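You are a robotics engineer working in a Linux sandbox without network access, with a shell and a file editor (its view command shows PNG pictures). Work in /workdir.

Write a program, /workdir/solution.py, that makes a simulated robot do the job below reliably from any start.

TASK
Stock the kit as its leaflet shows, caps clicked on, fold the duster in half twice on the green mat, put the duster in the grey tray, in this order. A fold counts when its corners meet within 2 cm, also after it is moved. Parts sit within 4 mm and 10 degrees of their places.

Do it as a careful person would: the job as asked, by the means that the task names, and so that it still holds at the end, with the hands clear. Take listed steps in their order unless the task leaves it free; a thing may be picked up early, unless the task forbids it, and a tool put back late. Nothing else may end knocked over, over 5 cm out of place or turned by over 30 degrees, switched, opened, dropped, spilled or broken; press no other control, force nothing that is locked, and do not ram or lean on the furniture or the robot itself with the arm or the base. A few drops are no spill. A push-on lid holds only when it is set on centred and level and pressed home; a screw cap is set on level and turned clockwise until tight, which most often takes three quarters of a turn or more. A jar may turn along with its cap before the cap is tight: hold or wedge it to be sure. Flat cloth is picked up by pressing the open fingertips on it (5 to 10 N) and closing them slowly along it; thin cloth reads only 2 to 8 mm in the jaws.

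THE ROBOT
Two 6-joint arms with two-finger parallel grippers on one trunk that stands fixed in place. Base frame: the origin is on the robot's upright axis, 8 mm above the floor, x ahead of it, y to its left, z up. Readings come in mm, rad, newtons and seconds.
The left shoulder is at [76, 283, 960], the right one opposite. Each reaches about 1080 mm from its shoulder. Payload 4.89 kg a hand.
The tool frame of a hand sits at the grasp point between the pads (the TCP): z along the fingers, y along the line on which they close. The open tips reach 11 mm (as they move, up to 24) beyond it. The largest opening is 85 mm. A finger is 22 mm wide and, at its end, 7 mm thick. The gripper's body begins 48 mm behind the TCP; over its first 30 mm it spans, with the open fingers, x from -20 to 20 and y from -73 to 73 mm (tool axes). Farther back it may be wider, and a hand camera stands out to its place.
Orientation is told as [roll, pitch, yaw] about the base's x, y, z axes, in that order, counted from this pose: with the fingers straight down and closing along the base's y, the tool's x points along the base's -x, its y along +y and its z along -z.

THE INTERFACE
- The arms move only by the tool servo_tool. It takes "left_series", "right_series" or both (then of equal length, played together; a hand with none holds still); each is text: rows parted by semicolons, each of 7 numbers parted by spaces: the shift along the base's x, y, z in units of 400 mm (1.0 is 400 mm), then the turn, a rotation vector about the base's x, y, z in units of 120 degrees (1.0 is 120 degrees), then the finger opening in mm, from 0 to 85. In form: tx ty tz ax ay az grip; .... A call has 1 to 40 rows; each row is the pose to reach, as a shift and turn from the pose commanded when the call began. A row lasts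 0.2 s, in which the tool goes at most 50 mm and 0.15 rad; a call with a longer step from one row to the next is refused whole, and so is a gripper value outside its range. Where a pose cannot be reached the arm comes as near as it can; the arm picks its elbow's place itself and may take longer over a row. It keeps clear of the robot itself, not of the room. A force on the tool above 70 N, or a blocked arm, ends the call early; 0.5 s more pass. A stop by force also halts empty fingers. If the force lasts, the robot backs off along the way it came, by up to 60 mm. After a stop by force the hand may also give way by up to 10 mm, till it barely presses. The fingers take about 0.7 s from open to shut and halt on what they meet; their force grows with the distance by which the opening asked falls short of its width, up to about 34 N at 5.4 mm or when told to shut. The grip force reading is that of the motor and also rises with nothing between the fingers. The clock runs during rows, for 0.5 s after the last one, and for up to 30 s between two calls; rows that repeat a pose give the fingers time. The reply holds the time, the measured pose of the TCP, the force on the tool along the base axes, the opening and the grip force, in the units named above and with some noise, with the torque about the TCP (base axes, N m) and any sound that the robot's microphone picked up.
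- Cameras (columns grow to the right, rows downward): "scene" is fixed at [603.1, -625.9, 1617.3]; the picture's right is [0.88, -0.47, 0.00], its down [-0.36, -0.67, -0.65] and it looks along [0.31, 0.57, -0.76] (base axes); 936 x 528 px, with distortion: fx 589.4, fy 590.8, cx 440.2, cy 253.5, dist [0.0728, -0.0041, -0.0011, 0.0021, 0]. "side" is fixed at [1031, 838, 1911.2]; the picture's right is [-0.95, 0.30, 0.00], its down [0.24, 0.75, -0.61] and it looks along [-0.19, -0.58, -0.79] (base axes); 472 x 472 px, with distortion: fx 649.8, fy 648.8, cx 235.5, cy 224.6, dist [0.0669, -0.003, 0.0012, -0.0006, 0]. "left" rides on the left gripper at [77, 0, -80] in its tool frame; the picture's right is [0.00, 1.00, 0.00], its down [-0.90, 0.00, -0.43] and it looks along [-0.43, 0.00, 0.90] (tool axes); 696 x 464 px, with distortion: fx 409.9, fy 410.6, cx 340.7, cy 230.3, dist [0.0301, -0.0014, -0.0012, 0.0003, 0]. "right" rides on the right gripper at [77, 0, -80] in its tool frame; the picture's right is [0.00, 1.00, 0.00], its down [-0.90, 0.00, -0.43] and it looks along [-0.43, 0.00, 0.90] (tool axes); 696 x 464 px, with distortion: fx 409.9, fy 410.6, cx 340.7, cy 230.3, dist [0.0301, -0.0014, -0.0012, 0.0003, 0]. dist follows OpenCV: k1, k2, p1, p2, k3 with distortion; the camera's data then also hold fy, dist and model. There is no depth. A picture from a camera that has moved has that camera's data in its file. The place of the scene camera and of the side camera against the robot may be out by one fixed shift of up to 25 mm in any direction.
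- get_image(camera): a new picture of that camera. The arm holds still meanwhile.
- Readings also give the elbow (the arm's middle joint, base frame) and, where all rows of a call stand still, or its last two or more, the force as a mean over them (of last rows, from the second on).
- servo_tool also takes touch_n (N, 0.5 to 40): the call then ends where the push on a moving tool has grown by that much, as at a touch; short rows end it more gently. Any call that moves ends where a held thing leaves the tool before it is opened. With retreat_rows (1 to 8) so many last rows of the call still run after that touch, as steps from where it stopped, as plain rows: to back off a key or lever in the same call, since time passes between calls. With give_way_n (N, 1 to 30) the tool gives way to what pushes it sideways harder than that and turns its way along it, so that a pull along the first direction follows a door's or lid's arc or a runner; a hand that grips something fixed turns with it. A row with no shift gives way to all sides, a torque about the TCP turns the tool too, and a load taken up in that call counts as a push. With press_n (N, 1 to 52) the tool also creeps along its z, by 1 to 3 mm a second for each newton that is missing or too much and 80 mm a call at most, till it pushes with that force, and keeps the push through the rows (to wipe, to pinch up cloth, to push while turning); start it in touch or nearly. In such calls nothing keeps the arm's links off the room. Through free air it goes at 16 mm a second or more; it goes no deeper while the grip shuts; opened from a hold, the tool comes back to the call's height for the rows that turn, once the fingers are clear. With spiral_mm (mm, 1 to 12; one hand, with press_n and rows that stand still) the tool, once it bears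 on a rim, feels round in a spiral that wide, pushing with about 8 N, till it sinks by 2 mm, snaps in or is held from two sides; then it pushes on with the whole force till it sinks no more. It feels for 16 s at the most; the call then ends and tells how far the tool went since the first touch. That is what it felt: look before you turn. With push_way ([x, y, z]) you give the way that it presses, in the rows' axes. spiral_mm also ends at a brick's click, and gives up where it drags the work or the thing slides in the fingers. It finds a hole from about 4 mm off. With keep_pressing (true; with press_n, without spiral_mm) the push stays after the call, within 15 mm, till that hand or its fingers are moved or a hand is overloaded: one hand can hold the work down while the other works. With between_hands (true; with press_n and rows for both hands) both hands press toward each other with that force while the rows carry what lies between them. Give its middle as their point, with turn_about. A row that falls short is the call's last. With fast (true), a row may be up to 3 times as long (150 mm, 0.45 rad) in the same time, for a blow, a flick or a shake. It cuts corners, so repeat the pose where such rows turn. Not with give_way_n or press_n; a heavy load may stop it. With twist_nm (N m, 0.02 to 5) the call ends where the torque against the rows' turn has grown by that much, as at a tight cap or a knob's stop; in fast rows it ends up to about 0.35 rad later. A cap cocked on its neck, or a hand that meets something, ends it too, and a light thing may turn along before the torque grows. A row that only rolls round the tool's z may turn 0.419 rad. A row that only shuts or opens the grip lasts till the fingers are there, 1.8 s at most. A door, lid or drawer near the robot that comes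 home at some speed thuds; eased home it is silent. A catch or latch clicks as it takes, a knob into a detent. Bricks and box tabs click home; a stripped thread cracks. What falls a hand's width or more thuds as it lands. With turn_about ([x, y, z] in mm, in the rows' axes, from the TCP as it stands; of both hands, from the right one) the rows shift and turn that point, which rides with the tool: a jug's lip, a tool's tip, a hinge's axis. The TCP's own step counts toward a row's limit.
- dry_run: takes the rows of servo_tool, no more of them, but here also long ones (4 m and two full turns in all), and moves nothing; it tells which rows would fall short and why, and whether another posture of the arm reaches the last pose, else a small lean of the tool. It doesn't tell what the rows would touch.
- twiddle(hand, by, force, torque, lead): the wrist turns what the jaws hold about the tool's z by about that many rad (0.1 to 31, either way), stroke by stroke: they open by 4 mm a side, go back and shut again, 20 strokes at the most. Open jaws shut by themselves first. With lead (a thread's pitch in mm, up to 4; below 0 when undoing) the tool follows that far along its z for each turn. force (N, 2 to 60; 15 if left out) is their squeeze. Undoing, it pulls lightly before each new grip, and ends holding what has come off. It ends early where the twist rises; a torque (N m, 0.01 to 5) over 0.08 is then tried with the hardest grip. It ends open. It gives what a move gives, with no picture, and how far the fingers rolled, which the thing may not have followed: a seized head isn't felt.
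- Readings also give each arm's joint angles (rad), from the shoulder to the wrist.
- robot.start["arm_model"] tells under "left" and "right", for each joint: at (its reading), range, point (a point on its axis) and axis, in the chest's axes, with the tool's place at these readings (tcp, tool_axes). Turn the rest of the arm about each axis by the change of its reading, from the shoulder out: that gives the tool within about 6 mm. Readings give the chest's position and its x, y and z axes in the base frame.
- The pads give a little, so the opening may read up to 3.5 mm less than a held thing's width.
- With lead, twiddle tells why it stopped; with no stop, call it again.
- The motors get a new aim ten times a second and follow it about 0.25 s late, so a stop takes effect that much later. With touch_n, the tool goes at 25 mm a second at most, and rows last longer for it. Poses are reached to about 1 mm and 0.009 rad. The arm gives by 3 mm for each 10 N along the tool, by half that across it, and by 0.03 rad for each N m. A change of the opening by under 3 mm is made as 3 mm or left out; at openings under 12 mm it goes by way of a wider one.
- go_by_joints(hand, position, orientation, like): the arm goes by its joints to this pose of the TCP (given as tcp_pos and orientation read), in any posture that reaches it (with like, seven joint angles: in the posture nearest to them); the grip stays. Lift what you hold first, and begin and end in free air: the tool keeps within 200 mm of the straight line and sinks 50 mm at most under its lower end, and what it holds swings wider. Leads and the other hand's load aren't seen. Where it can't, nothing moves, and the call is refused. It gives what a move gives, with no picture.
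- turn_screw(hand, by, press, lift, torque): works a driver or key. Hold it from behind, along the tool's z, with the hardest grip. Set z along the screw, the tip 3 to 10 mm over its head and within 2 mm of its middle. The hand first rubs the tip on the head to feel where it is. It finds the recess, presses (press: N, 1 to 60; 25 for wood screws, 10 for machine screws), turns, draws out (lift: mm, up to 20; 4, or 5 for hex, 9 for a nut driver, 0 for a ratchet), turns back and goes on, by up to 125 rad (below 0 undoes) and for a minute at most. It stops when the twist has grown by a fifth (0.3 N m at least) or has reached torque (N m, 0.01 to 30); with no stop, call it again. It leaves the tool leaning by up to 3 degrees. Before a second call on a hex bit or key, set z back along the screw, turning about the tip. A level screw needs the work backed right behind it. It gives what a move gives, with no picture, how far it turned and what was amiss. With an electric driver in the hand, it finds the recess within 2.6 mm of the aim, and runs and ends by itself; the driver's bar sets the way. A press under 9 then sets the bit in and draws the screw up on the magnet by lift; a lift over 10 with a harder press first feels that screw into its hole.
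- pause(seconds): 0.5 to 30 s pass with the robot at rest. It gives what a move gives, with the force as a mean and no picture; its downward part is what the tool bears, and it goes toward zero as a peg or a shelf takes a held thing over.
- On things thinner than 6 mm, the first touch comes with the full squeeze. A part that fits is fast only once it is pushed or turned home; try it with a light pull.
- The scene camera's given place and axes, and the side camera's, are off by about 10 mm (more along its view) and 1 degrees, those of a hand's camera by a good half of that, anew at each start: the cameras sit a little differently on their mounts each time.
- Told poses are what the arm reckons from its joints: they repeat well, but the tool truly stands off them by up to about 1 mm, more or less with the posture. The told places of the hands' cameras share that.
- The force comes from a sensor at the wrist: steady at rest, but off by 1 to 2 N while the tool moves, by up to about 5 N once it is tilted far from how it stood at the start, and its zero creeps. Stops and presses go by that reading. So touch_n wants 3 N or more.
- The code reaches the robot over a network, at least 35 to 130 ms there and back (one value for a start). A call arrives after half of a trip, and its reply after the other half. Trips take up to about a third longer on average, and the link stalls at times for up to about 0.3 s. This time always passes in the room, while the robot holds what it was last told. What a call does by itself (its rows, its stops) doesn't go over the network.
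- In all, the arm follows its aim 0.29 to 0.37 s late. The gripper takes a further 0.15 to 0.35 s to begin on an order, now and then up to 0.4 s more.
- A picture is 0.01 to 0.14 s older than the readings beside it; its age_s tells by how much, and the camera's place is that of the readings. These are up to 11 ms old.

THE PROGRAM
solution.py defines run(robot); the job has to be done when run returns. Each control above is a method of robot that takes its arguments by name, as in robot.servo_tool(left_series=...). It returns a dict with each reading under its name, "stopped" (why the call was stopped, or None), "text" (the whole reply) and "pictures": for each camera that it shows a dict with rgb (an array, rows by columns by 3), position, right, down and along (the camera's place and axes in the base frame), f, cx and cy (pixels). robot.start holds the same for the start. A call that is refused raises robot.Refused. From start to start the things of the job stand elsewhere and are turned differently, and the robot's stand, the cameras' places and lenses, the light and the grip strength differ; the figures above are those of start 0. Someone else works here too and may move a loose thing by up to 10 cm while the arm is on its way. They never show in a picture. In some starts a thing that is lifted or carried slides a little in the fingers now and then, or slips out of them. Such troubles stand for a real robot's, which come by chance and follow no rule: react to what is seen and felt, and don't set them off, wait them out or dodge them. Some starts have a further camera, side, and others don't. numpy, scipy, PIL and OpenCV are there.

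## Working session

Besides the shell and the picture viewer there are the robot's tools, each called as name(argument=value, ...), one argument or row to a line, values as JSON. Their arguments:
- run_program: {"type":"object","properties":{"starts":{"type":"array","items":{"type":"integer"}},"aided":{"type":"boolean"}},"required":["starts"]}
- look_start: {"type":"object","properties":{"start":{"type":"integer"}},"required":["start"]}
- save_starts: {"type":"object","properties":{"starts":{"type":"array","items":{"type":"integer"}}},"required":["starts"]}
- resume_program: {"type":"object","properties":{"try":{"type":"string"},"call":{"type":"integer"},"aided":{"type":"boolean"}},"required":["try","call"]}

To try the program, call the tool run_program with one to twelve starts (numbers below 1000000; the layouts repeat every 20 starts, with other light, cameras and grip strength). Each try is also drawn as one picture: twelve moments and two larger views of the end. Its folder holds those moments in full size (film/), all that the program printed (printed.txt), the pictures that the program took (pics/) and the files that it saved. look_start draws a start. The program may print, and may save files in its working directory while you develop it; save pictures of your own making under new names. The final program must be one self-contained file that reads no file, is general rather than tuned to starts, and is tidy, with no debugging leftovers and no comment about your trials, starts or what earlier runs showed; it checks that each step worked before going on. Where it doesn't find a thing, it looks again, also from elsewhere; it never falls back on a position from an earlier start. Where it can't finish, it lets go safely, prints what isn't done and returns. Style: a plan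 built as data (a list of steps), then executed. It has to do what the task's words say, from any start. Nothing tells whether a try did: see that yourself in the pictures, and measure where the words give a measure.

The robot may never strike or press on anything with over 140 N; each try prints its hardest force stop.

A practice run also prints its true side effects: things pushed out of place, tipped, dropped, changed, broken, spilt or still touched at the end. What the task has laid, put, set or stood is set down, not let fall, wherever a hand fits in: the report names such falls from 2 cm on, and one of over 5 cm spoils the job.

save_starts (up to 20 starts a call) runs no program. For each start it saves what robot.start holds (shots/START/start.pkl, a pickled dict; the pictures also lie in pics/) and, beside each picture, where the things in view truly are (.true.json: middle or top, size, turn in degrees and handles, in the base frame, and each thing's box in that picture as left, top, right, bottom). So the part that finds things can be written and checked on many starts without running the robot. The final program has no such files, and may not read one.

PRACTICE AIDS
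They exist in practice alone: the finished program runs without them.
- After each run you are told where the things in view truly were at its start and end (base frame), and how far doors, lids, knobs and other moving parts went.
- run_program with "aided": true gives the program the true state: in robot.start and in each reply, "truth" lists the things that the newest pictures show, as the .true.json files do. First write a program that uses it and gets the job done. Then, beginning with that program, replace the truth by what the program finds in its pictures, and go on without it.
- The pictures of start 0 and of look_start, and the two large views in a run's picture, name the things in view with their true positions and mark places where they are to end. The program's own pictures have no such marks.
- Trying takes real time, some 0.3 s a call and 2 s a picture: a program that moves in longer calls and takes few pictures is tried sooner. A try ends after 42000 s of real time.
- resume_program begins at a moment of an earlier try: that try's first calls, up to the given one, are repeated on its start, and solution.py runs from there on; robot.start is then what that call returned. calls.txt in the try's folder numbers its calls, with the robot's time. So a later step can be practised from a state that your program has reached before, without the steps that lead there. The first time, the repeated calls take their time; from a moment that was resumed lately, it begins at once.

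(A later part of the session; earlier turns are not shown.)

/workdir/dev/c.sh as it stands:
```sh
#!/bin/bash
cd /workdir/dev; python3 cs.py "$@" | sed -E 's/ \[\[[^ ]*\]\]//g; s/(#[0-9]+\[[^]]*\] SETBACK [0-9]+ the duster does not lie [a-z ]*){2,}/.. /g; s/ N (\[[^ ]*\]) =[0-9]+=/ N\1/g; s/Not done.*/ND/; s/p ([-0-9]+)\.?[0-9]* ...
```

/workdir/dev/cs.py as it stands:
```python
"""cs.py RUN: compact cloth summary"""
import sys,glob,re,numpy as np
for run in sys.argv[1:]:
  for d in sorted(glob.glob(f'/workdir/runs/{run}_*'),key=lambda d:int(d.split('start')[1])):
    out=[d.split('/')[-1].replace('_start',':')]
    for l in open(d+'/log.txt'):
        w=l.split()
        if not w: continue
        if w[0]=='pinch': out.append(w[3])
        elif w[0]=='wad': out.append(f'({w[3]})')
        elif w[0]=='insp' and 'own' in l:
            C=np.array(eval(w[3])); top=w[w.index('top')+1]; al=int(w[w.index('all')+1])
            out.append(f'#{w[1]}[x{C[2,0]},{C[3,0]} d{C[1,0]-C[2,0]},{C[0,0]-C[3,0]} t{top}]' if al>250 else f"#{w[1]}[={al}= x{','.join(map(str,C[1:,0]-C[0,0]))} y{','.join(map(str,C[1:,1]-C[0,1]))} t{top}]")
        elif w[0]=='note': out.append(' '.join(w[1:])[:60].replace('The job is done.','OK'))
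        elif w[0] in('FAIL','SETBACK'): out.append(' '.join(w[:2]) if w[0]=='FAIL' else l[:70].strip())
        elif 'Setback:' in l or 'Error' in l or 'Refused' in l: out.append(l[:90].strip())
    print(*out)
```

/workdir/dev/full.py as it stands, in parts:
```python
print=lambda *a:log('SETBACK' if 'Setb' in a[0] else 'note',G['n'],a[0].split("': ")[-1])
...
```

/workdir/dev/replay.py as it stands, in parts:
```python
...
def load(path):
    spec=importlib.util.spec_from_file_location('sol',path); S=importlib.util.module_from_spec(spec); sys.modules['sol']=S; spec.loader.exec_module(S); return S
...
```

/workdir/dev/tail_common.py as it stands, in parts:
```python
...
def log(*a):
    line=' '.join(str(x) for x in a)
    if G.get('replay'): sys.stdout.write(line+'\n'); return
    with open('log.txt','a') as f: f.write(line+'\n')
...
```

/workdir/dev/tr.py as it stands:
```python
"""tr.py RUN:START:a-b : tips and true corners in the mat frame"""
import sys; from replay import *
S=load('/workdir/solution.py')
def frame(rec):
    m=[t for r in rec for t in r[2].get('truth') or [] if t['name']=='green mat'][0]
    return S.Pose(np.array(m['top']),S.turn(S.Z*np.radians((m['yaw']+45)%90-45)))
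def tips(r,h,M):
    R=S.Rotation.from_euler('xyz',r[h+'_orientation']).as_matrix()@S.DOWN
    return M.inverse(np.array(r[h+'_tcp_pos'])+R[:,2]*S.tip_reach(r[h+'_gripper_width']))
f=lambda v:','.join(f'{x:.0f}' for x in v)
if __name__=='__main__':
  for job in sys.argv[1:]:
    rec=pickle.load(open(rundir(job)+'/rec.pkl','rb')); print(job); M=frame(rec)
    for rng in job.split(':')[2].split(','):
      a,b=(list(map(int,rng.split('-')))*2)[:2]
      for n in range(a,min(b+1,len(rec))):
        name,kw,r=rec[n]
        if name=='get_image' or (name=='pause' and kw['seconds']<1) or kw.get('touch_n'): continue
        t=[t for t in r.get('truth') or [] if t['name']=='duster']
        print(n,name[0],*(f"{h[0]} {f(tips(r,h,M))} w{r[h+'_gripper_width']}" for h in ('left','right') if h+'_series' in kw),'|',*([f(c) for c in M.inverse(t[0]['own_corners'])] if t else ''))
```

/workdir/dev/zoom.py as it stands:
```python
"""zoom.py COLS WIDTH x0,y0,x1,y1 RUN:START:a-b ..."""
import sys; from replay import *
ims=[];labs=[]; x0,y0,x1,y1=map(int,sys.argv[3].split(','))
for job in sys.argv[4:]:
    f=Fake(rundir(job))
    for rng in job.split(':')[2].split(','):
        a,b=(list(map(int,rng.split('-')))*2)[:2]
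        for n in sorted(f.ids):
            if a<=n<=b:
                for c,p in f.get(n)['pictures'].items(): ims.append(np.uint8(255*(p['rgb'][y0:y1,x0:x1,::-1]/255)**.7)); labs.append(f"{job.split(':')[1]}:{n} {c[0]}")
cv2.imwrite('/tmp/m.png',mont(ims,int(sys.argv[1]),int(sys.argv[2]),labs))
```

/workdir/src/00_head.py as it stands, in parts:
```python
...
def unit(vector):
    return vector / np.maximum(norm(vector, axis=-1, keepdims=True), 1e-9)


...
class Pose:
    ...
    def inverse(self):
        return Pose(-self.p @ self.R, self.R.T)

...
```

```bash
cd /workdir/dev; ./c.sh 052 | sed -E 's/[A-Z_]{4,}=//g'
```

```text
052:10 17 4.8 2.4 #56[x-193,-212 d-8,25 t15] p11 3.6 1.5 #85[=26= x-8,-10,-23 y20,4,11 t24] N[-24,10] 4.8 3.6 #116[=28= x-9,-8,-23 y23,8,14 t29] N[-23,14] 121 OK
052:15 24 1.6 2.4 #54[x-195,-199 d-4,4 t14] p4 p10 4.9 2.7 #90[=11= x-9,-9,-6 y-2,-4,-2 t27] N[0,0] 4.3 4.1 #121[=6= x-1,1,0 y-3,-4,-1 t19] N[0,0] 126 OK
052:40 17 2.3 2.3 #54[x-192,-192 d-10,-9 t12] p-1 p12 2.0 (6.7) 6.7 #90[=82= x-6,0,73 y-1,-10,21 t24] N[-59,14] 2.0 2.9 #121[=96= x-7,3,77 y-1,-16,-31 t41] N[-58,22] 126 OK
052:41 17 2.2 2.9 #54[x-193,-191 d-6,-8 t11] p-1 p13 3.6 (6.1) 6.1 #90[=14= x-4,-1,-1 y-6,-13,-14 t27] N[-3,9] 4.3 3.6 #121[=16= x-3,5,4 y0,-11,-13 t20] N[-7,16] 126 OK
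052:43 17 2.9 2.9 #54[x-193,-193 d-7,-7 t11] p-1 p13 3.1 3.9 #90[=13= x2,8,4 y-4,-11,-8 t25] N[-4,3] 3.6 3.1 #121[=16= x1,9,5 y0,-13,-9 t20] N[-5,4] 126 OK
052:46 24 3.1 2.4 #54[x-193,-190 d-8,-9 t13] p-1 p13 4.0 1.9 #90[=16= x-2,2,5 y-6,-16,-14 t17] N[-4,10] 4.8 4.8 #121[=15= x-2,6,6 y0,-11,-11 t20] N[-7,13] 126 OK
052:48 17 3.2 2.8 #54[x-197,-193 d-6,-7 t12] p-1 p12 4.0 4.0 #90[=9= x-2,2,5 y-7,-8,-6 t17] N[0,0] (6.4) (7.2) 6.0 4.0 #127[=18= x-8,0,3 y11,-5,-3 t23] N[-8,17] 132 OK
052:52 24 3.2 2.7 #54[x-194,-194 d-7,-7 t10] p-1 p13 5.3 2.4 #91[=16= x-4,1,7 y-3,-14,-14 t21] N[-5,11] 4.1 4.4 #122[=19= x-3,7,10 y1,-11,-12 t24] N[-8,14] 127 OK
052:53 17 2.7 2.7 #54[x-191,-195 d-8,-6 t11] p-1 p13 3.1 4.4 #90[=14= x-9,-6,1 y-4,-10,-13 t19] N[0,0] 5.1 4.1 #121[=19= x-9,0,5 y2,-11,-11 t20] N[-7,14] 126 OK
052:55 24 3.3 2.9 #54[x-195,-194 d-6,-6 t9] p-1 p13 4.0 4.8 #90[=11= x-3,1,3 y-7,-10,-5 t17] N[-5,2] 5.3 4.0 #121[=8= x0,4,5 y-2,-6,-3 t18] N[-3,4] 126 OK
052:58 24 2.4 2.4 #54[x-193,-188 d-12,-9 t13] p-1 p10 3.6 5.2 #90[=11= x-6,0,4 y-7,-9,-5 t17] N[0,0] (6.4) (6.8) (9.6) (10.0) 10.0 4.0 #130[=22= x-14,-2,3 y11,-4,-3 t24] N[-11,16] 135 OK
052:112 24 3.3 2.0 #54[x-192,-192 d-11,-7 t14] p-1 p11 4.0 (6.9) 6.9 #90[=25= x21,24,2 y-9,-7,-4 t26] N[-18,6] (6.3) (6.9) (6.9) (6.3) 6.3 5.0 #130[=27= x21,24,1 y-10,-9,-2 t19] N[-20,7] 135 OK
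```

```bash
cd /workdir/dev; cat > t31.py <<'E'
"""true offsets of the pinches from the middle + corner take-up"""
from tr import *
for run in sys.argv[1:]:
  for d in sorted(glob.glob(f'/workdir/runs/{run}_*'),key=lambda d:int(d.split('start')[1])):
    rec=pickle.load(open(d+'/rec.pkl','rb')); M=frame(rec); out=[]
    def C(n):
        for k in range(n,0,-1):
            t=[t for t in rec[k][2].get('truth') or [] if t['name']=='duster']
            if t: return M.inverse(t[0]['own_corners'])
    L=[l.split() for l in open(d+'/log.txt')]; ins=[int(w[1]) for w in L if w[0]=='insp' and 'own' in w and int(w[1])>45]
    if len(ins)<2: continue
    for w in L:
        if w[0]!='pinch': continue
        n,h=int(w[1]),w[2]; p=tips(rec[n][2],h,M); c0,c1=C(n-2),C(n)
        if n<ins[0]:
            i,j=(0,3) if h=='left' else (1,2); u=S.unit(c0[j]-c0[i]); c=C(ins[0])
            out.append(f"{h[0]}{(p-(c0[i]+c0[j])/2)@u:+.1f} e{-((c1-c0)[[i,j]]@u).mean():+.1f} w{w[3]} d{c[i,0]-c[j,0]:.0f};")
        elif n<ins[1]:
            u=S.unit(c0[3]-c0[2]); out.append(f"{'N' if h=='left' else 'F'}{(p-c0.mean(0))@u:+.1f} "+(f"[{f((c1-c0)@u)}] " if h=='left' else '')+f"w{w[3]};")
    c=C(ins[1]); print(run+':'+d.split('start')[1],*out,f"shear {(c[1,0]+c[2,0]-c[0,0]-c[3,0])/2:.0f} in {(c[2,1]+c[3,1]-c[0,1]-c[1,1])/2:.0f}")
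E
python3 t31.py 050 051 052
```

```text
050:40 l+1.2 e+1.3 w2.3 d-10; r+2.2 e-0.4 w2.3 d-10; N+1.5 [-9,12,12,-10] w3.5; F+0.7 w4.9; shear -3 in -3
050:41 l-2.1 e-2.8 w2.5 d4; r+1.3 e+0.6 w3.2 d-7; N+5.4 [-8,15,10,-10] w2.2; N+1.0 [-8,-1,0,-7] w2.2; F-2.4 w6.8; shear 7 in -10
050:42 l-0.6 e+3.0 w2.7 d-7; r+2.5 e-0.9 w2.7 d-7; N+2.4 [-10,13,13,-10] w4.6; F+2.3 w4.9; shear -4 in -6
050:43 l-1.8 e+4.5 w2.9 d-7; r+0.3 e+0.9 w2.9 d-8; N-0.1 [-10,5,7,-11] w3.6; F+1.0 w7.3; shear -12 in -5
050:44 l-0.7 e+4.5 w2.9 d-7; r+1.8 e+0.5 w2.9 d-5; N-0.3 [-13,13,12,-15] w3.6; F+2.5 w4.3; shear -2 in -3
050:45 l-0.6 e+1.1 w2.8 d-7; r+2.3 e-0.4 w3.2 d-7; N+1.3 [-8,15,13,-9] w2.8; F+0.6 w4.0; shear -9 in -9
050:46 l+0.9 e-4.2 w2.4 d4; r+1.5 e-0.3 w3.1 d-7; N+3.0 [-11,11,6,-11] w1.9; N+3.5 [-11,6,0,-4] w4.3; F-6.2 w7.2; shear 11 in -16
050:47 l+1.4 e+1.0 w2.8 d-8; r+1.9 e+1.2 w2.8 d-6; N+1.2 [-10,12,11,-12] w4.1; F+1.0 w6.9; shear -7 in -6
050:48 l-0.2 e-4.4 w3.2 d7; r+2.7 e-0.6 w2.8 d-6; N+4.1 [-9,15,15,-8] w3.6; F+0.0 w6.0; shear 0 in -9
050:49 l+1.6 e+0.6 w2.8 d-7; r+2.7 e+0.1 w2.8 d-7; N+1.3 [-8,10,12,-12] w2.4; F-0.2 w7.2; shear -5 in 5
050:50 l-0.1 e+3.3 w2.8 d-9; r+2.4 e+0.2 w2.8 d-7; N+0.7 [-10,11,12,-13] w4.4; F-1.6 w3.2; shear -4 in -4
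050:55 l-0.1 e+1.1 w2.9 d-7; r+2.0 e+0.4 w2.9 d-7; N+0.6 [-4,13,14,-14] w3.5; N-3.0 [0,-1,0,0] w3.3; F+0.2 w4.0; shear -4 in -8
051:1 l+1.3 e+0.6 w2.3 d-9; r+2.1 e-0.1 w2.3 d-10; N-2.1 [-11,11,11,-13] w5.6; F-0.6 w7.5; shear -1 in -4
051:6 l+3.2 e-1.2 w2.4 d-8; r+1.2 e+0.6 w5.9 d-10; N+2.4 [-12,14,14,-12] w5.1; F+3.5 w7.6; shear 4 in -4
051:8 l+1.3 e+0.9 w5.3 d-7; r+1.7 e+0.3 w2.5 d-9; N+1.2 [-13,12,12,-15] w3.6; F+2.0 w2.8; shear -3 in -3
051:41 l-1.7 e+4.5 w3.2 d-7; r+1.7 e+0.4 w2.9 d-10; N-1.9 [-10,13,14,-12] w5.0; F+0.7 w6.5; shear -6 in -10
051:43 l-1.6 e+3.5 w2.9 d-7; r+2.5 e-1.1 w2.9 d-7; N+0.3 [-16,16,12,-13] w2.9; F+0.2 w3.9; shear 0 in -10
051:46 l+0.5 e+1.7 w3.1 d-7; r+2.3 e-0.6 w3.1 d-7; N-0.3 [-9,14,15,-10] w5.2; F+0.9 w3.6; shear -10 in -9
051:48 l-0.3 e+2.4 w2.8 d-8; r+1.9 e+0.6 w2.8 d-6; N-0.2 [-13,12,9,-11] w3.2; F+1.4 w6.4; shear -9 in -9
051:52 l-0.2 e+2.5 w4.4 d-7; r+1.1 e+1.3 w2.4 d-8; N-0.3 [-10,8,11,-13] w3.2; F+2.5 w2.4; shear -5 in -12
051:53 l-2.5 e-0.0 w4.8 d-184; r+1.3 e+0.7 w3.7 d4; shear -186 in -47
051:55 l-0.1 e+2.4 w2.9 d-6; r+1.6 e+0.4 w2.9 d-7; N+0.8 [-10,10,10,-14] w3.5; F+2.8 w2.4; shear -6 in -2
051:58 l+0.4 e+0.4 w2.4 d-7; r+1.9 e+0.2 w2.4 d-10; N+0.6 [-9,9,10,-12] w2.0; F+0.9 w2.4; shear -5 in -15
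051:112 l-2.2 e+3.8 w2.3 d-10; r-0.4 e+2.6 w2.0 d-13; N+0.6 [-12,13,14,-12] w5.3; F+0.8 w5.9; shear 16 in -4
052:10 l-4.9 e-7.6 w4.8 d25; r+2.8 e-0.9 w2.4 d-8; N-5.3 [-10,19,12,-12] w3.6; F-10.8 w1.5; shear 2 in -3
052:15 l+0.0 e-8.3 w1.6 d4; r+1.6 e+0.0 w2.4 d-4; N+1.2 [-13,10,9,-5] w4.9; F-0.7 w2.7; shear -6 in -2
052:40 l+0.6 e+1.4 w2.3 d-9; r+1.9 e-0.3 w2.3 d-10; N+0.6 [-10,12,9,-9] w2.0; F+0.8 w6.7; shear -39 in 6
052:41 l-1.0 e+2.9 w2.2 d-9; r+0.7 e+1.2 w2.9 d-7; N+0.0 [-12,11,10,-10] w3.6; F+2.9 w6.1; shear -2 in -11
052:43 l-1.8 e+4.0 w2.9 d-7; r+0.8 e+0.9 w2.9 d-7; N-2.3 [-12,10,10,-12] w3.1; F+0.6 w3.9; shear 3 in -7
052:46 l-0.4 e+2.7 w3.1 d-9; r+1.2 e+0.4 w2.4 d-8; N+2.3 [-11,15,14,-11] w4.0; F+2.0 w1.9; shear -2 in -12
052:48 l-0.1 e+2.4 w3.2 d-7; r+1.8 e+0.8 w2.8 d-6; N-0.9 [-11,10,10,-10] w4.0; F+0.1 w4.0; shear -3 in -4
052:52 l-0.1 e+3.3 w3.2 d-7; r+1.4 e+1.0 w2.7 d-7; N+1.4 [-6,11,11,-7] w5.3; F+4.7 w2.4; shear -5 in -13
052:53 l-1.0 e+2.7 w2.7 d-6; r+1.2 e+0.7 w2.7 d-8; N-0.2 [-12,15,11,-13] w3.1; F+0.8 w4.4; shear -8 in -10
052:55 l+0.6 e+1.5 w3.3 d-6; r+2.1 e+0.4 w2.9 d-6; N-0.5 [-10,11,10,-10] w4.0; F-0.8 w4.8; shear -2 in -4
052:58 l-0.3 e+0.9 w2.4 d-9; r+1.4 e+0.2 w2.4 d-11; N+2.3 [-8,14,14,-7] w3.6; F+0.2 w5.2; shear -5 in -3
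052:112 l-1.2 e+2.7 w3.3 d-7; r+1.2 e+0.3 w2.0 d-11; N+0.1 [-8,12,11,-9] w4.0; F-4.2 w6.9; shear 21 in -1
```

```bash
cd /workdir/dev; rm -f /tmp/m.png; python3 zoom.py 4 450 220,150,460,330 052:40:66-73 051:58:73-80 050:49:66-73 051:43:73-80 050:45:66-73 050:41:66-76 050:46:66-76 052:53:66-73 052:48:66-73 052:55:66-73 052:58:66-73 052:52:66-74
```

```text
(no output)
```

View /tmp/m.png

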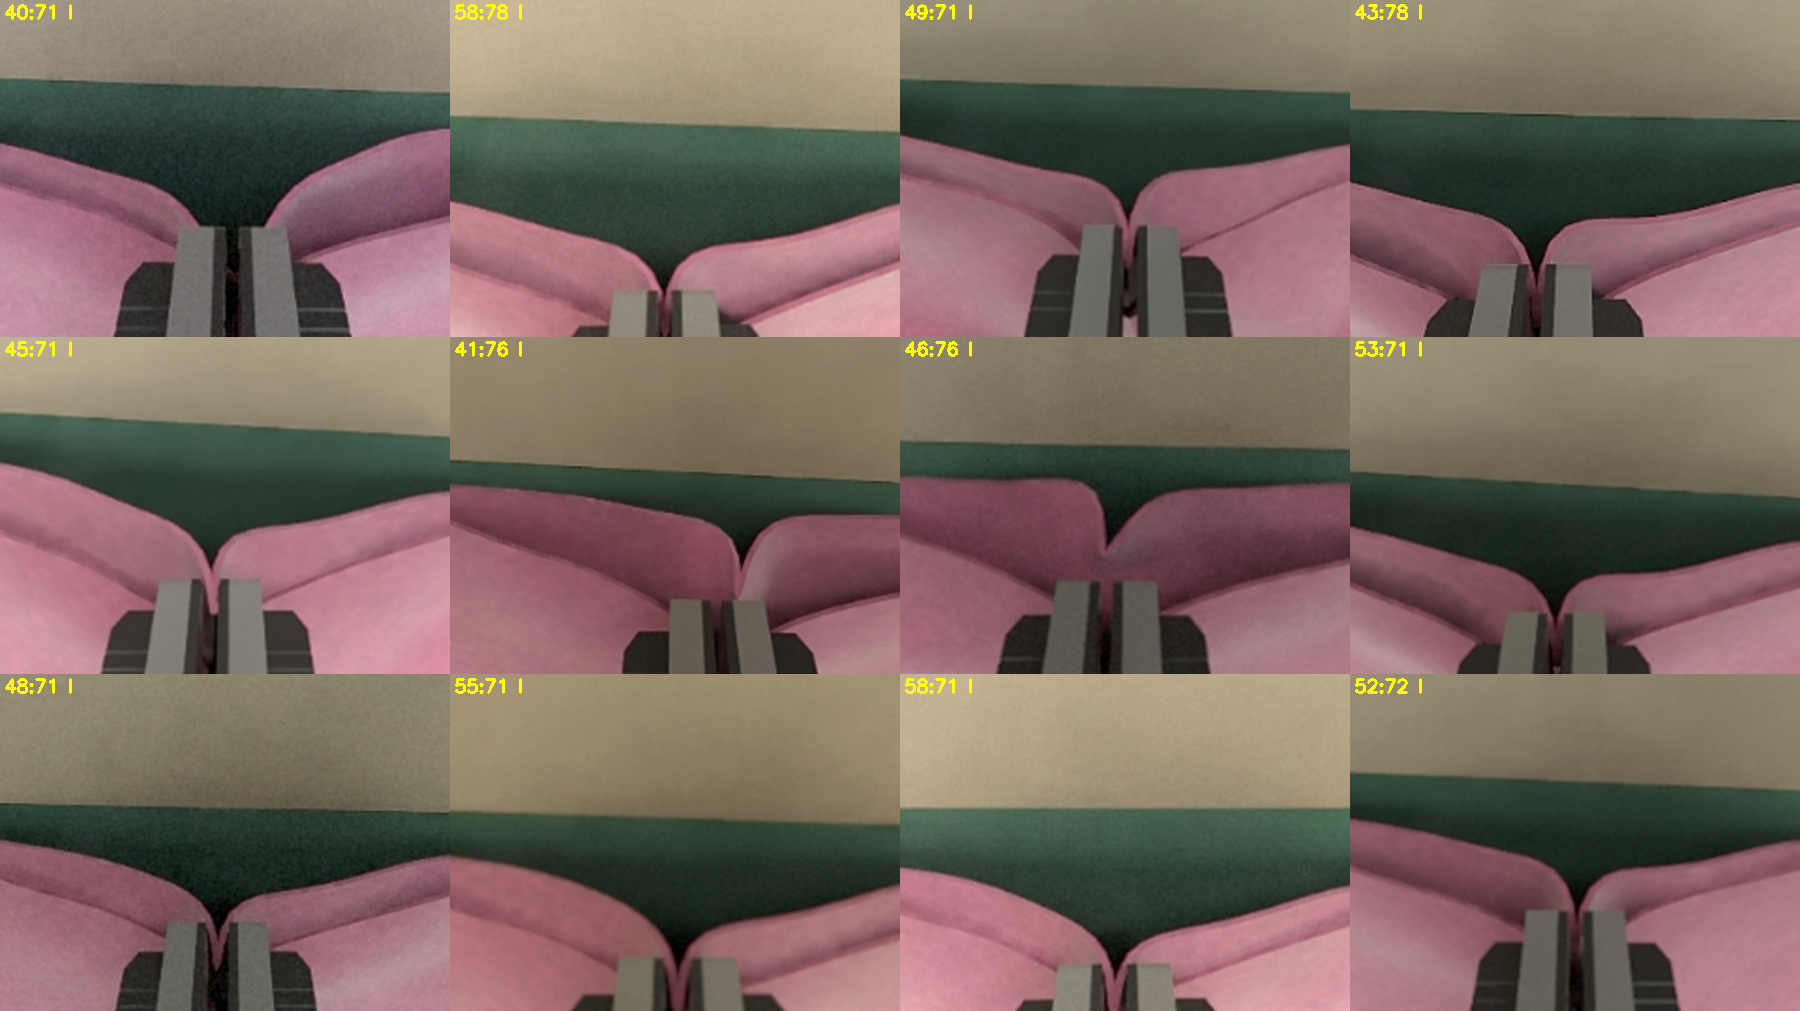

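```bash
cd /workdir && cat src/70_cloth.py
```

```text
# -------------------------------------------------------------------------------- the duster

LEAN_AWAY, ROLL_AWAY = 0.38, 0.55
MAT_MARGIN = 10
LANE = -10
SIDE_PLAY = 35
OVERHANG = 1
FAR_INSET = 17
STROKE_AT = 50
MAT_SEARCH = [(60, -360), (60, -620), (-150, -360), (300, -420)]
CLOTH_IN_JAWS, WAD_IN_JAWS = 0.8, 6
# The way (ahead, up) on which a hanging duster is laid down, in shares of its hanging length.
SLOPE = np.array([(0, 1.1), (0.2, 1), (0.42, 0.83), (0.8, 0.42), (1.03, 0.2)])


def patch_corners(shots, frame, colour):
    """The near left, near right, far right and far left corner of the largest patch of a colour."""
    span = np.arange(-360, 360, 1.5)
    grid = lattice(span, span, [3])
    views = np.array([shot.at(shot.mask(colour), frame(grid)) for shot in shots])
    inside = ((views > 0.5).any(0) & ~(views < 0.5).any(0)).reshape(len(span), -1)
    inside = opened(inside, 1)
    _, labels, stats, _ = cv2.connectedComponentsWithStats(cv2.dilate(np.uint8(inside), disc(8)))
    if stats[1:, 4].max(initial=0) < 4000:
        raise Setback(f"nothing {colour} is to be seen")
    points = grid[(inside & (labels == 1 + stats[1:, 4].argmax())).ravel()] * LEVEL
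    angle = (cv2.minAreaRect(np.float32(points[:, :2]))[2] + 45) % 90 - 45
    diagonals = toward(np.radians(angle + np.array([135, 225, 315, 45])))
    return frame(points[np.argmax(points @ diagonals.T, 0)])


def sides(corners):
    """The lengths of the near, right, far and left side."""
    return norm(corners - np.roll(corners, -1, 0), axis=1)


def centred(corners):
    """The frame in the middle of four corners, with x from the near side to the far one."""
    ahead, leftward = np.array([[-1, -1, 1, 1], [1, -1, -1, 1]]) @ corners
    return Pose(corners.mean(0), turn(Z * bearing(ahead + np.cross(leftward, Z))))


def between(left, right):
    """The frame half way between two points, with y toward the left one."""
    return Pose((left + right) / 2, turn(Z * (bearing(left - right) - np.pi / 2)))


def corner_near(shot, guess, outward, sideways):
    """The duster's corner close to a guess, given the ways out across its two edges."""
    span, ways = np.arange(-45, 46), np.array([outward, sideways])
    grid = lattice(span, span)
    pink = shot.at(shot.mask("pink"), guess + grid @ ways + 3 * Z) > 0.5
    corner = grid[opened(pink.reshape(len(span), -1), 1).ravel()].max(0, initial=span[0])
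    if np.abs(corner).max() > 36:
        raise Setback("the duster's corner is not where it should be")
    return guess + corner @ ways


def notch_near(shot, guess, outward, sideways):
    """Of layered corners close to a guess, the one that sticks out most across each of two edges."""
    span, ways = np.arange(-50, 50, 0.5), np.array([outward, sideways])
    grid = lattice(span, span)
    pink = opened(shot.at(shot.mask("pink"), guess + grid @ ways + 3 * Z).reshape(len(span), -1) > 0.5, 2)
    bluntness = np.where(pink, cv2.GaussianBlur(np.float32(pink), (0, 0), 7), 1)
    tips = grid[(bluntness <= np.minimum(cv2.erode(bluntness, disc(8)), 0.42)).ravel()]
    if not len(tips):
        raise Setback("the duster's corner is not where it should be")
    return guess + tips[np.argmax(tips @ [[1, -1], [-1, 1]], 0)] @ ways


def edge_near(shot, guess, outward, reach=24):
    """The point of the duster's edge that is next to a guess."""
    steps = np.arange(-30, 30, 0.25)
    band = lattice(steps, np.linspace(-reach, reach, 17)) @ [outward, np.cross(Z, outward)]
    pink = shot.at(shot.mask("pink"), guess + band + 2 * Z).reshape(len(steps), -1) > 0.5
    offset = np.median([steps[line].max(initial=steps[0]) for line in pink.T])
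    if abs(offset) > 24:
        raise Setback("the duster's edge is not where it should be")
    return guess + outward * offset


def overlap_gap(shot, edge, inward):
    """How far the upper layer's edge, a step from shade to light, lies in from the lower one's."""
    steps = np.arange(1, 40, 0.25)
    band = lattice(steps, np.arange(-24, 24, 0.5)) @ [inward, np.cross(Z, inward)]
    grey = cv2.blur(shot.at(shot.rgb.mean(2), edge + band + 2 * Z).reshape(len(steps), -1), (21, 5))
    rise = np.log(grey[9:] / grey[3:-6])
    rise -= cv2.blur(rise, (1, 31))
    if not np.median(rise.max(0)) > 4.5 * np.median(np.abs(rise)):
        return -OVERHANG
    return np.median(steps[6:-3][rise.argmax(0)])


def tool_at(hand, tips, opening, hinge=None):
    """The tool's pose for a pose of the fingertips."""
    return within_reach(hand, tips + -tips.axis * tip_reach(opening), tips.p, hinge)


def level_tips(hand, tips):
    """The fingertips' pose, leant as the arm's length calls for, but with both tips equally high."""
    return Pose(tips.p, tool_at(hand, tips + 20 * Z, 40, tips.R @ Y).R)


def leant(axes, back=0.0, left=0.0):
    """The tool's axes, square with the given ones but for its wrist leaning back and to the left."""
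    return axes @ turn(-X * left) @ turn(-Y * back) @ DOWN


def course(frame, *offsets):
    """Copies of a frame, shifted by (ahead, up) offsets."""
    return [frame + frame.R @ [ahead, 0, up] for ahead, up in offsets]


class Duster:
    """The mat and the duster as last seen, and both hands' work on it."""

    def __init__(self, rig, bench):
        self.rig, self.bench = rig, bench
        self.mat = self.mat_size = self.corners = self.size = None
        self.grips = {}

    def overview(self, frame, offsets, distance):
        """Pictures from above some points along a frame's x."""
        shots = []
        for target in frame(np.outer(offsets, X)):
            side = bearing(frame.R @ X) - bearing(target - SHOULDER["right"])
            self.rig.opening["right"] = OPEN
            self.rig.go("right", self.rig.view_pose("right", target, distance, 0.1, side))
            shots.append(self.rig.look("right"))
        return shots

    def find(self):
        """Finds the mat, beside the kit or farther off, and the duster that lies open on it."""
        self.rig.park("left")
        for frame in [self.bench.kit + self.bench.kit.R @ [x, y, 0] for x, y in MAT_SEARCH]:
            with suppress(Setback):
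                for _ in range(3):
                    shots = self.overview(frame, (-125, 115), 450)
                    mat, aim = patch_corners(shots, frame, "green"), frame.p
                    frame = centred(mat)
                    if norm(frame.p - aim) < 25:
                        self.corners = patch_corners(shots, frame, "pink")
                        self.mat, self.mat_size = frame, sides(mat).mean()
                        self.size = np.sort(sides(self.corners))[2:].mean()
                        return
        raise Setback("the duster is not to be seen on the mat")

    def inspect(self, frame, spread=70, distance=380):
        self.rig.park("left")
        self.corners = patch_corners(self.overview(frame, (-spread, spread), distance), frame, "pink")

    def expect(self, shares, state):
        """Makes sure that the duster's sides, from the near one on, are those shares of its size."""
        if np.abs(sides(self.corners)[:len(shares)] - self.size * np.array(shares)).max() > SIDE_PLAY:
            raise Setback(f"the duster does not lie {state}")

    def move(self, ways, step=45):
        """Takes the fingertips of one or both hands through their lists of poses."""
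        rig = self.rig
        paths = {hand: [tool_at(hand, tips, rig.opening[hand]) for tips in ways[hand]] for hand in ways}
        stopped = rig.follow(paths, step)
        if stopped or max(norm(rig.pose(hand).p - paths[hand][-1].p) for hand in ways) > 15:
            raise Setback(f"a hand was held up: {rig.reply['stopped']}")

    def look_from(self, hand, tips):
        self.move({hand: [tips]})
        return self.rig.look(hand)

    def rub(self, hand, openings, drift, force):
        """Sets the fingertips on the cloth and goes through the openings, drifting meanwhile."""
        self.rig.shift(hand, -25 * Z, touch_n=4)
        done = np.cumsum([0, *np.maximum(np.abs(np.diff(openings)), 1)])
        rows = [(drift * share, 0 * Z, gap)
                for share, gap in np.pad([done / done[-1], openings], [(0,), (2,)], "edge").T]
        if self.rig.send({hand: rows}, press_n=force, push_way=[0, 0, -1]):
            self.rig.press(hand, force, 3)

    def pinch(self, hand, tips, drift=0 * Z, squeezes=3):
        """Pinches up cloth from the present opening; gives the fingertips' pose that holds it."""
        rig, opening = self.rig, self.rig.opening[hand]
        for force in (7, 9, 10):
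            self.move({hand: [tips + 16 * Z]})
            self.rub(hand, [*np.arange(opening, 11, -4), 0], drift, force)
            for _ in range(squeezes):
                if rig.width(hand) > WAD_IN_JAWS:
                    rig.send({hand: [(Z * up, 0 * Z, gap) for up, gap in ((10, 0), (10, 0), (10, 15))]})
                    self.rub(hand, [15, 0], 0 * Z, force)
            if rig.width(hand) > CLOTH_IN_JAWS:
                return tips + drift
            rig.shift(hand, 25 * Z)
            rig.grip(hand, opening)
        raise Setback(f"the {hand} hand gets no hold of the duster")

    def couple(self, left, right, span=None):
        """Ties both hands, span apart or just taut, to a frame between them with y to the left."""
        frame = between(left.p, right.p)
        span = span or norm(left.p - right.p) + 2
        self.grips = {hand: Pose(SIDE[hand] * span / 2 * Y, frame.R.T @ tips.R)
                      for hand, tips in zip(HANDS, (left, right))}
        return frame

    def carry(self, frames, step):
        self.move({hand: [frame @ grip for frame in frames] for hand, grip in self.grips.items()}, step)
        if min(map(self.rig.width, HANDS)) < CLOTH_IN_JAWS:
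            raise Setback("the duster has slipped out")

    def leave(self, frame, opening):
        """Opens both hands, then lifts and parts them."""
        self.rig.opening = dict.fromkeys(HANDS, opening)
        way = [(0, 0)] * 3 + [(0, 70), (50, 150)]
        self.move({hand: [frame @ (grip + [0, SIDE[hand] * apart, up]) for apart, up in way]
                   for hand, grip in self.grips.items()}, 30)

    def lay_double(self, spine, end, run_up):
        """Lifts the spine till both halves hang, lays them down behind it and draws them taut."""
        hang = self.size / 2 - 17
        start = end + end.R @ X * -(hang + run_up)
        self.carry([spine + Z * 50, spine + Z * (hang + 20), start + Z * (hang + 20)], 12)
        self.rig.pause(1)
        self.carry([*course(start, *hang * SLOPE), *course(end, (-20, 24), (0, 12))], 10)

    def take_sides(self):
        """Pinches the open duster half way along its left and right sides."""
        tips, span, (ahead, leftward, _) = {}, self.size, centred(self.corners).R.T
        for hand, middle in zip(HANDS, (self.corners + self.corners[::-1]) / 2):
            self.rig.opening[hand], outward = 40, SIDE[hand] * leftward
            aim = Pose(middle, turn(Z * bearing(-outward)) @ DOWN)
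            edge = edge_near(self.look_from(hand, aim + (80 * Z - 12 * outward)), middle, outward)
            aim = level_tips(hand, aim + (edge - middle))
            inset = np.interp(-aim.axis @ outward, (0.05, 0.25), (7, 13))
            tips[hand], span = self.pinch(hand, aim + -inset * outward), span - inset
        return self.couple(**tips, span=span)

    def fold_once(self):
        """Lifts the duster by its middle and lays it down double, its open side near."""
        self.expect([1, 1], "spread out")
        border = self.mat_size / 2 - MAT_MARGIN
        end = self.mat + self.mat.R @ [self.size / 2 - 17 - border, border - self.size / 2, 0]
        self.lay_double(self.take_sides(), end, 45)
        self.leave(*course(end, (6, 15)), 26)
        self.inspect(*course(end, (-self.size / 5, 0)))
        self.expect([1, 0.5] * 2, "folded in half")

    def take_open_side(self, middle, axes):
        """Pinches both layers at the middle of the open side, where the lower one has to stick out."""
        rig, (ahead, leftward, _) = self.rig, axes.T
        for attempt in range(6):
            rig.opening["left"] = 36
            shot = self.look_from("left", Pose(middle + 40 * ahead + 60 * Z, leant(axes, -0.15)))
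            edge = between(*(edge_near(shot, middle + side * leftward, -ahead, 9) for side in (15, -15)))
            middle, gap = edge.p, overlap_gap(shot, edge.p, ahead)
            lean = np.interp(gap, (9, 15), (0.27, 0.2))
            tips = level_tips("left", Pose(middle + max(gap - 3, 10) * ahead, leant(edge.R, lean)))
            if not 10 - attempt / 2 < gap < 20:
                self.move({"left": [level_tips("left", Pose(middle + STROKE_AT * ahead + 20 * Z, leant(edge.R)))]})
                self.rub("left", [36] * 7, (15 - gap) * ahead, 4)
            else:
                shot = self.look_from("left", self.pinch("left", tips) + 32 * Z)
                if np.all(shot.at(shot.mask("pink"), edge(lattice([5], [-18, 0, 18], [0]))) < 0.5):
                    return tips.p
                self.move({"left": [tips + 10 * Z]})
                self.rub("left", [0, *range(12, 41, 4)], 0 * Z, 4)
            rig.shift("left", 25 * Z)
        raise Setback("the left hand gets no hold of both layers")

    def take_middle(self):
        """Pinches both layers of the once folded duster half way along its two long sides."""
        rig, side = self.rig, between(*self.corners[:2])
        axes, (ahead, leftward, _) = side.R, side.R.T
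        far = side(X * sides(self.corners)[1::2].mean())
        rig.park("right")
        near = self.take_open_side(side.p, axes)
        aside = level_tips("left", Pose(near, leant(axes, LEAN_AWAY))).R
        self.move({"left": [Pose(near + 7 * Z, aside)]})
        rig.opening["right"] = 36
        shot = self.look_from("right", Pose(far + 40 * ahead + 70 * Z, leant(axes)))
        right = self.pinch("right", Pose(edge_near(shot, far, ahead) - FAR_INSET * ahead, leant(axes)), squeezes=0)
        return self.couple(Pose(near, turn(-ahead * ROLL_AWAY) @ aside), right)

    def fold_again(self):
        """Lifts the duster by its middle, so that it hangs double, and draws it taut toward the tray."""
        self.expect([1, 0.5] * 2, "folded in half")
        border = self.mat_size / 2 - MAT_MARGIN
        lane = np.clip(self.mat.inverse(self.bench.kit.p)[0] + LANE, self.size / 4 - border, 0)
        end = self.mat @ Pose(np.array([lane, border - 25, 0]), turn(Z * np.pi / 2))
        self.lay_double(self.take_middle(), end, 75)
        self.grips["left"] = self.grips["left"].turned(-Y * ROLL_AWAY, 0 * Z)
        self.carry(course(end, (0, 12)), 10)
        self.leave(*course(end, (6, 15)), 26)
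        self.inspect(Pose(end(X * -self.size / 5), self.mat.R))
        self.expect([0.5] * 4, "folded twice")
        self.square_up(0)

    def take_spine(self):
        """Sweeps the spine of the twice folded duster up into both hands."""
        tips, axes = {}, centred(self.corners).R
        ahead, leftward, _ = axes.T
        inset = Pose(-7 * leftward, leant(axes, 0, 0.3))
        for hand, corner, depth, lean in (("left", self.corners[0], 24, (LEAN_AWAY, 0.35)),
                                          ("right", self.corners[3], 22, (0, -0.1))):
            self.rig.opening[hand], outward = 28, -SIDE[hand] * ahead
            shot = self.look_from(hand, inset + corner + 25 * ahead + 80 * Z)
            corner = corner_near(shot, corner, leftward, outward)
            edge = edge_near(shot, corner - depth * outward, leftward)
            tips[hand] = Pose(self.pinch(hand, inset + edge, -14 * leftward).p, leant(axes, *lean))
            self.move({hand: [tips[hand] + 8 * Z]})
        return self.couple(**tips)

    def stow(self):
        """Draws the folded duster by its spine over the tray's rim and lays it down inside."""
        self.expect([0.5] * 4, "folded twice")
        if not self.lies_within(self.mat, self.mat_size):
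            raise Setback("the duster does not lie on the mat")
        self.rig.park("right")
        self.bench.review()
        self.rig.park("left")
        lane = self.bench.kit @ Pose(np.array([LANE, 0, TRAY_FLOOR]), turn(Z * np.pi / 2))
        self.carry([*course(self.take_spine(), (15, 25)),
                    *course(lane, (-130, 55), (-50, 55), (25, 30), (52, 14))], 12)
        self.leave(*course(lane, (60, 17)), 30)
        self.inspect(self.bench.kit)
        self.square_up(TRAY_FLOOR)
        self.expect([0.5] * 4, "folded twice")
        if not self.lies_within(self.bench.kit, TRAY_SIZE):
            raise Setback("the duster does not lie in the tray")

    def square_up(self, floor):
        """Strokes the top layer till its corner lies on the others; gives how far they stay apart."""
        axes, hand = centred(self.corners).R, "right"
        (ahead, leftward, _), corner = axes.T, self.corners[1] + Z * floor
        self.rig.opening[hand] = 14
        for _ in range(4):
            shot = self.look_from(hand, Pose(corner + 60 * ahead + 70 * Z, leant(axes, -0.15)))
            top, rest = notch_near(shot, corner, -ahead, -leftward)
            if norm(rest - top) < 800:
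                break
            self.move({hand: [Pose(top + 32 * (ahead + leftward) + up * Z, leant(axes)) for up in (50, 18)]})
            self.rub(hand, [14] * 7, 0.9 * (rest - top) + 3 * ahead, 4)
            self.rig.shift(hand, 40 * Z)
        return norm(rest - top)

    def lies_within(self, frame, size):
        return np.abs(frame.inverse(self.corners)).max() < size / 2 + MAT_MARGIN

    def let_go(self):
        """Lowers what the hands hold, opens them and draws them clear."""
        rig = self.rig
        poses = {hand: rig.pose(hand) for hand in HANDS if self.mat and not rig.opening[hand]}
        if poses:
            rig.follow({hand: [pose + Z * min(self.mat.p[2] + 45 - pose.p[2], 0)]
                        for hand, pose in poses.items()}, 12, touch_n=6)
            rig.send(dict.fromkeys(poses, [(0 * Z, 0 * Z, 40)]))
        for hand in HANDS:
            rig.park(hand)

    def recover(self):
        if self.mat:
            self.inspect(self.mat, 120, 450)
```

```bash
cd /workdir && cat src/90_run.py && cat dev/b.sh dev/c_common.py dev/c1.py dev/c.sh && wc -l src/*
```

```text
# ---------------------------------------------------------------------------------- the plan

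# The parts in the leaflet's order, each with its socket, counted from the left.
LEAFLET = [(WHITE, 0), (TEAL, 1), (TUBE, 2), (CAP, 0), (CAP, 1), (CAP, 2),
           (SOFT, 3), (BRASS, 4), (PEN, 5), (PEN_CAP, 5)]
TRIES = 4


@dataclass(frozen=True)
class Step:
    """One thing to do. Its action checks its own outcome; its worker tidies up after a setback."""
    aim: str
    worker: Bench | Duster
    action: Callable
    arguments: tuple = ()


def build_plan(rig):
    bench = Bench(rig)
    duster = Duster(rig, bench)
    return [
        Step("find the kit", bench, bench.locate),
        *(Step(f"fit the {kind.name} at socket {index + 1}", bench,
               bench.cap if kind in CAP_SEAT else bench.stand, (kind, index)) for kind, index in LEAFLET),
        Step("find the duster", duster, duster.find),
        Step("fold the duster in half", duster, duster.fold_once),
        Step("fold the duster in half again", duster, duster.fold_again),
        Step("lay the duster in the tray", duster, duster.stow),
    ]


def execute(step, troubles):
    """Tries a step, letting go and looking afresh after each setback; tells whether it worked."""
    for attempt in range(TRIES):
        try:
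            if attempt:
                step.worker.recover()
            step.action(*step.arguments)
            return True
        except troubles as trouble:
            print(f"Setback in the step '{step.aim}': {trouble}")
            with suppress(*troubles):
                step.worker.let_go()
    return False


def run(robot):
    rig, troubles = Rig(robot), (Setback, robot.Refused)
    plan = build_plan(rig)
    while plan and execute(plan[0], troubles):
        plan.pop(0)
    for hand in HANDS:
        with suppress(*troubles):
            rig.park(hand)
    print(f"Not done: {'; '.join(step.aim for step in plan)}." if plan else "The job is done.")
#!/bin/bash
cd /workdir; if [ -z "$1" ]; then cat src/*.py > solution.py; else cat src/*.py dev/tail_common.py "${@/#/dev/}" > solution.py; fi; python3 -m py_compile solution.py; wc -l solution.py
def dtruth(d):
    L=tfind(G['T'],'duster')
    if not L: return 'no truth'
    t=L[0]; C=d.mat.inverse(np.array(t['own_corners'])); K=d.mat.inverse(np.array(t['corners']))
    D=norm(C[:,None]-C,axis=2); own=d.mat.inverse(d.corners)
    err=[(o-K[norm(K-o,axis=1).argmin()])[:2].round().astype(int).tolist() for o in own]
    return f"own {C.round().astype(int).tolist()} f1 {D[0,3]:.0f} {D[1,2]:.0f} all {D.max():.0f} top {t['top_z']-d.mat.p[2]:.0f} open {t['lies_open']} sides {sides(d.corners).round().astype(int).tolist()} err {err}".replace(', ',',')
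@after(Duster,'find')
def _(r,d): m=tfind(G['T'],'green mat'); log('find',G['n'],(d.mat.p-m[0]['top']).round(1) if m else '',round(d.mat_size),round(d.size),dtruth(d))
@after(Duster,'inspect')
def _(r,d,*a): log('insp',G['n'],dtruth(d))
@after(Duster,'pinch')
def _(r,d,hand,*a,**k): log(' pinch',G['n'],hand,d.rig.width(hand),d.mat.inverse(r.p).round())
@after(Duster,'rub')
def _(r,d,hand,gaps,*a):
    if gaps[-1]==0 and d.rig.width(hand)>6: log('  wad',G['n'],hand,d.rig.width(hand))
@after(globals(),'overlap_gap')
def _(r,*a): log('note p',r)

@after(globals(),'notch_near')
def _(r,shot,g,o,s):
    L=tfind(G['T'],'duster'); C=np.array(L[0]['own_corners']) if L else np.zeros((4,3)); W=-np.array([o,s]).T; f=lambda v:str((v@W).round().astype(int).tolist()).replace(' ','')
    log('note N',f(r[0]-r[1]),'=%.0f='%norm(C[:,None]-C,axis=2).max(),f(C[1:]-C[0]))
LEAFLET=[]
#!/bin/bash
cd /workdir/dev; python3 cs.py "$@" | sed -E 's/ \[\[[^ ]*\]\]//g; s/(#[0-9]+\[[^]]*\] SETBACK [0-9]+ the duster does not lie [a-z ]*){2,}/.. /g; s/ N (\[[^ ]*\]) =[0-9]+=/ N\1/g; s/Not done.*/ND/; s/p ([-0-9]+)\.?[0-9]*/p\1/g'
   97 src/00_head.py
  176 src/10_arm.py
  134 src/20_vision.py
  102 src/30_kit.py
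  155 src/40_parts.py
  197 src/50_plan.py
  323 src/60_bench.py
  360 src/70_cloth.py
   55 src/90_run.py
 1599 total
```

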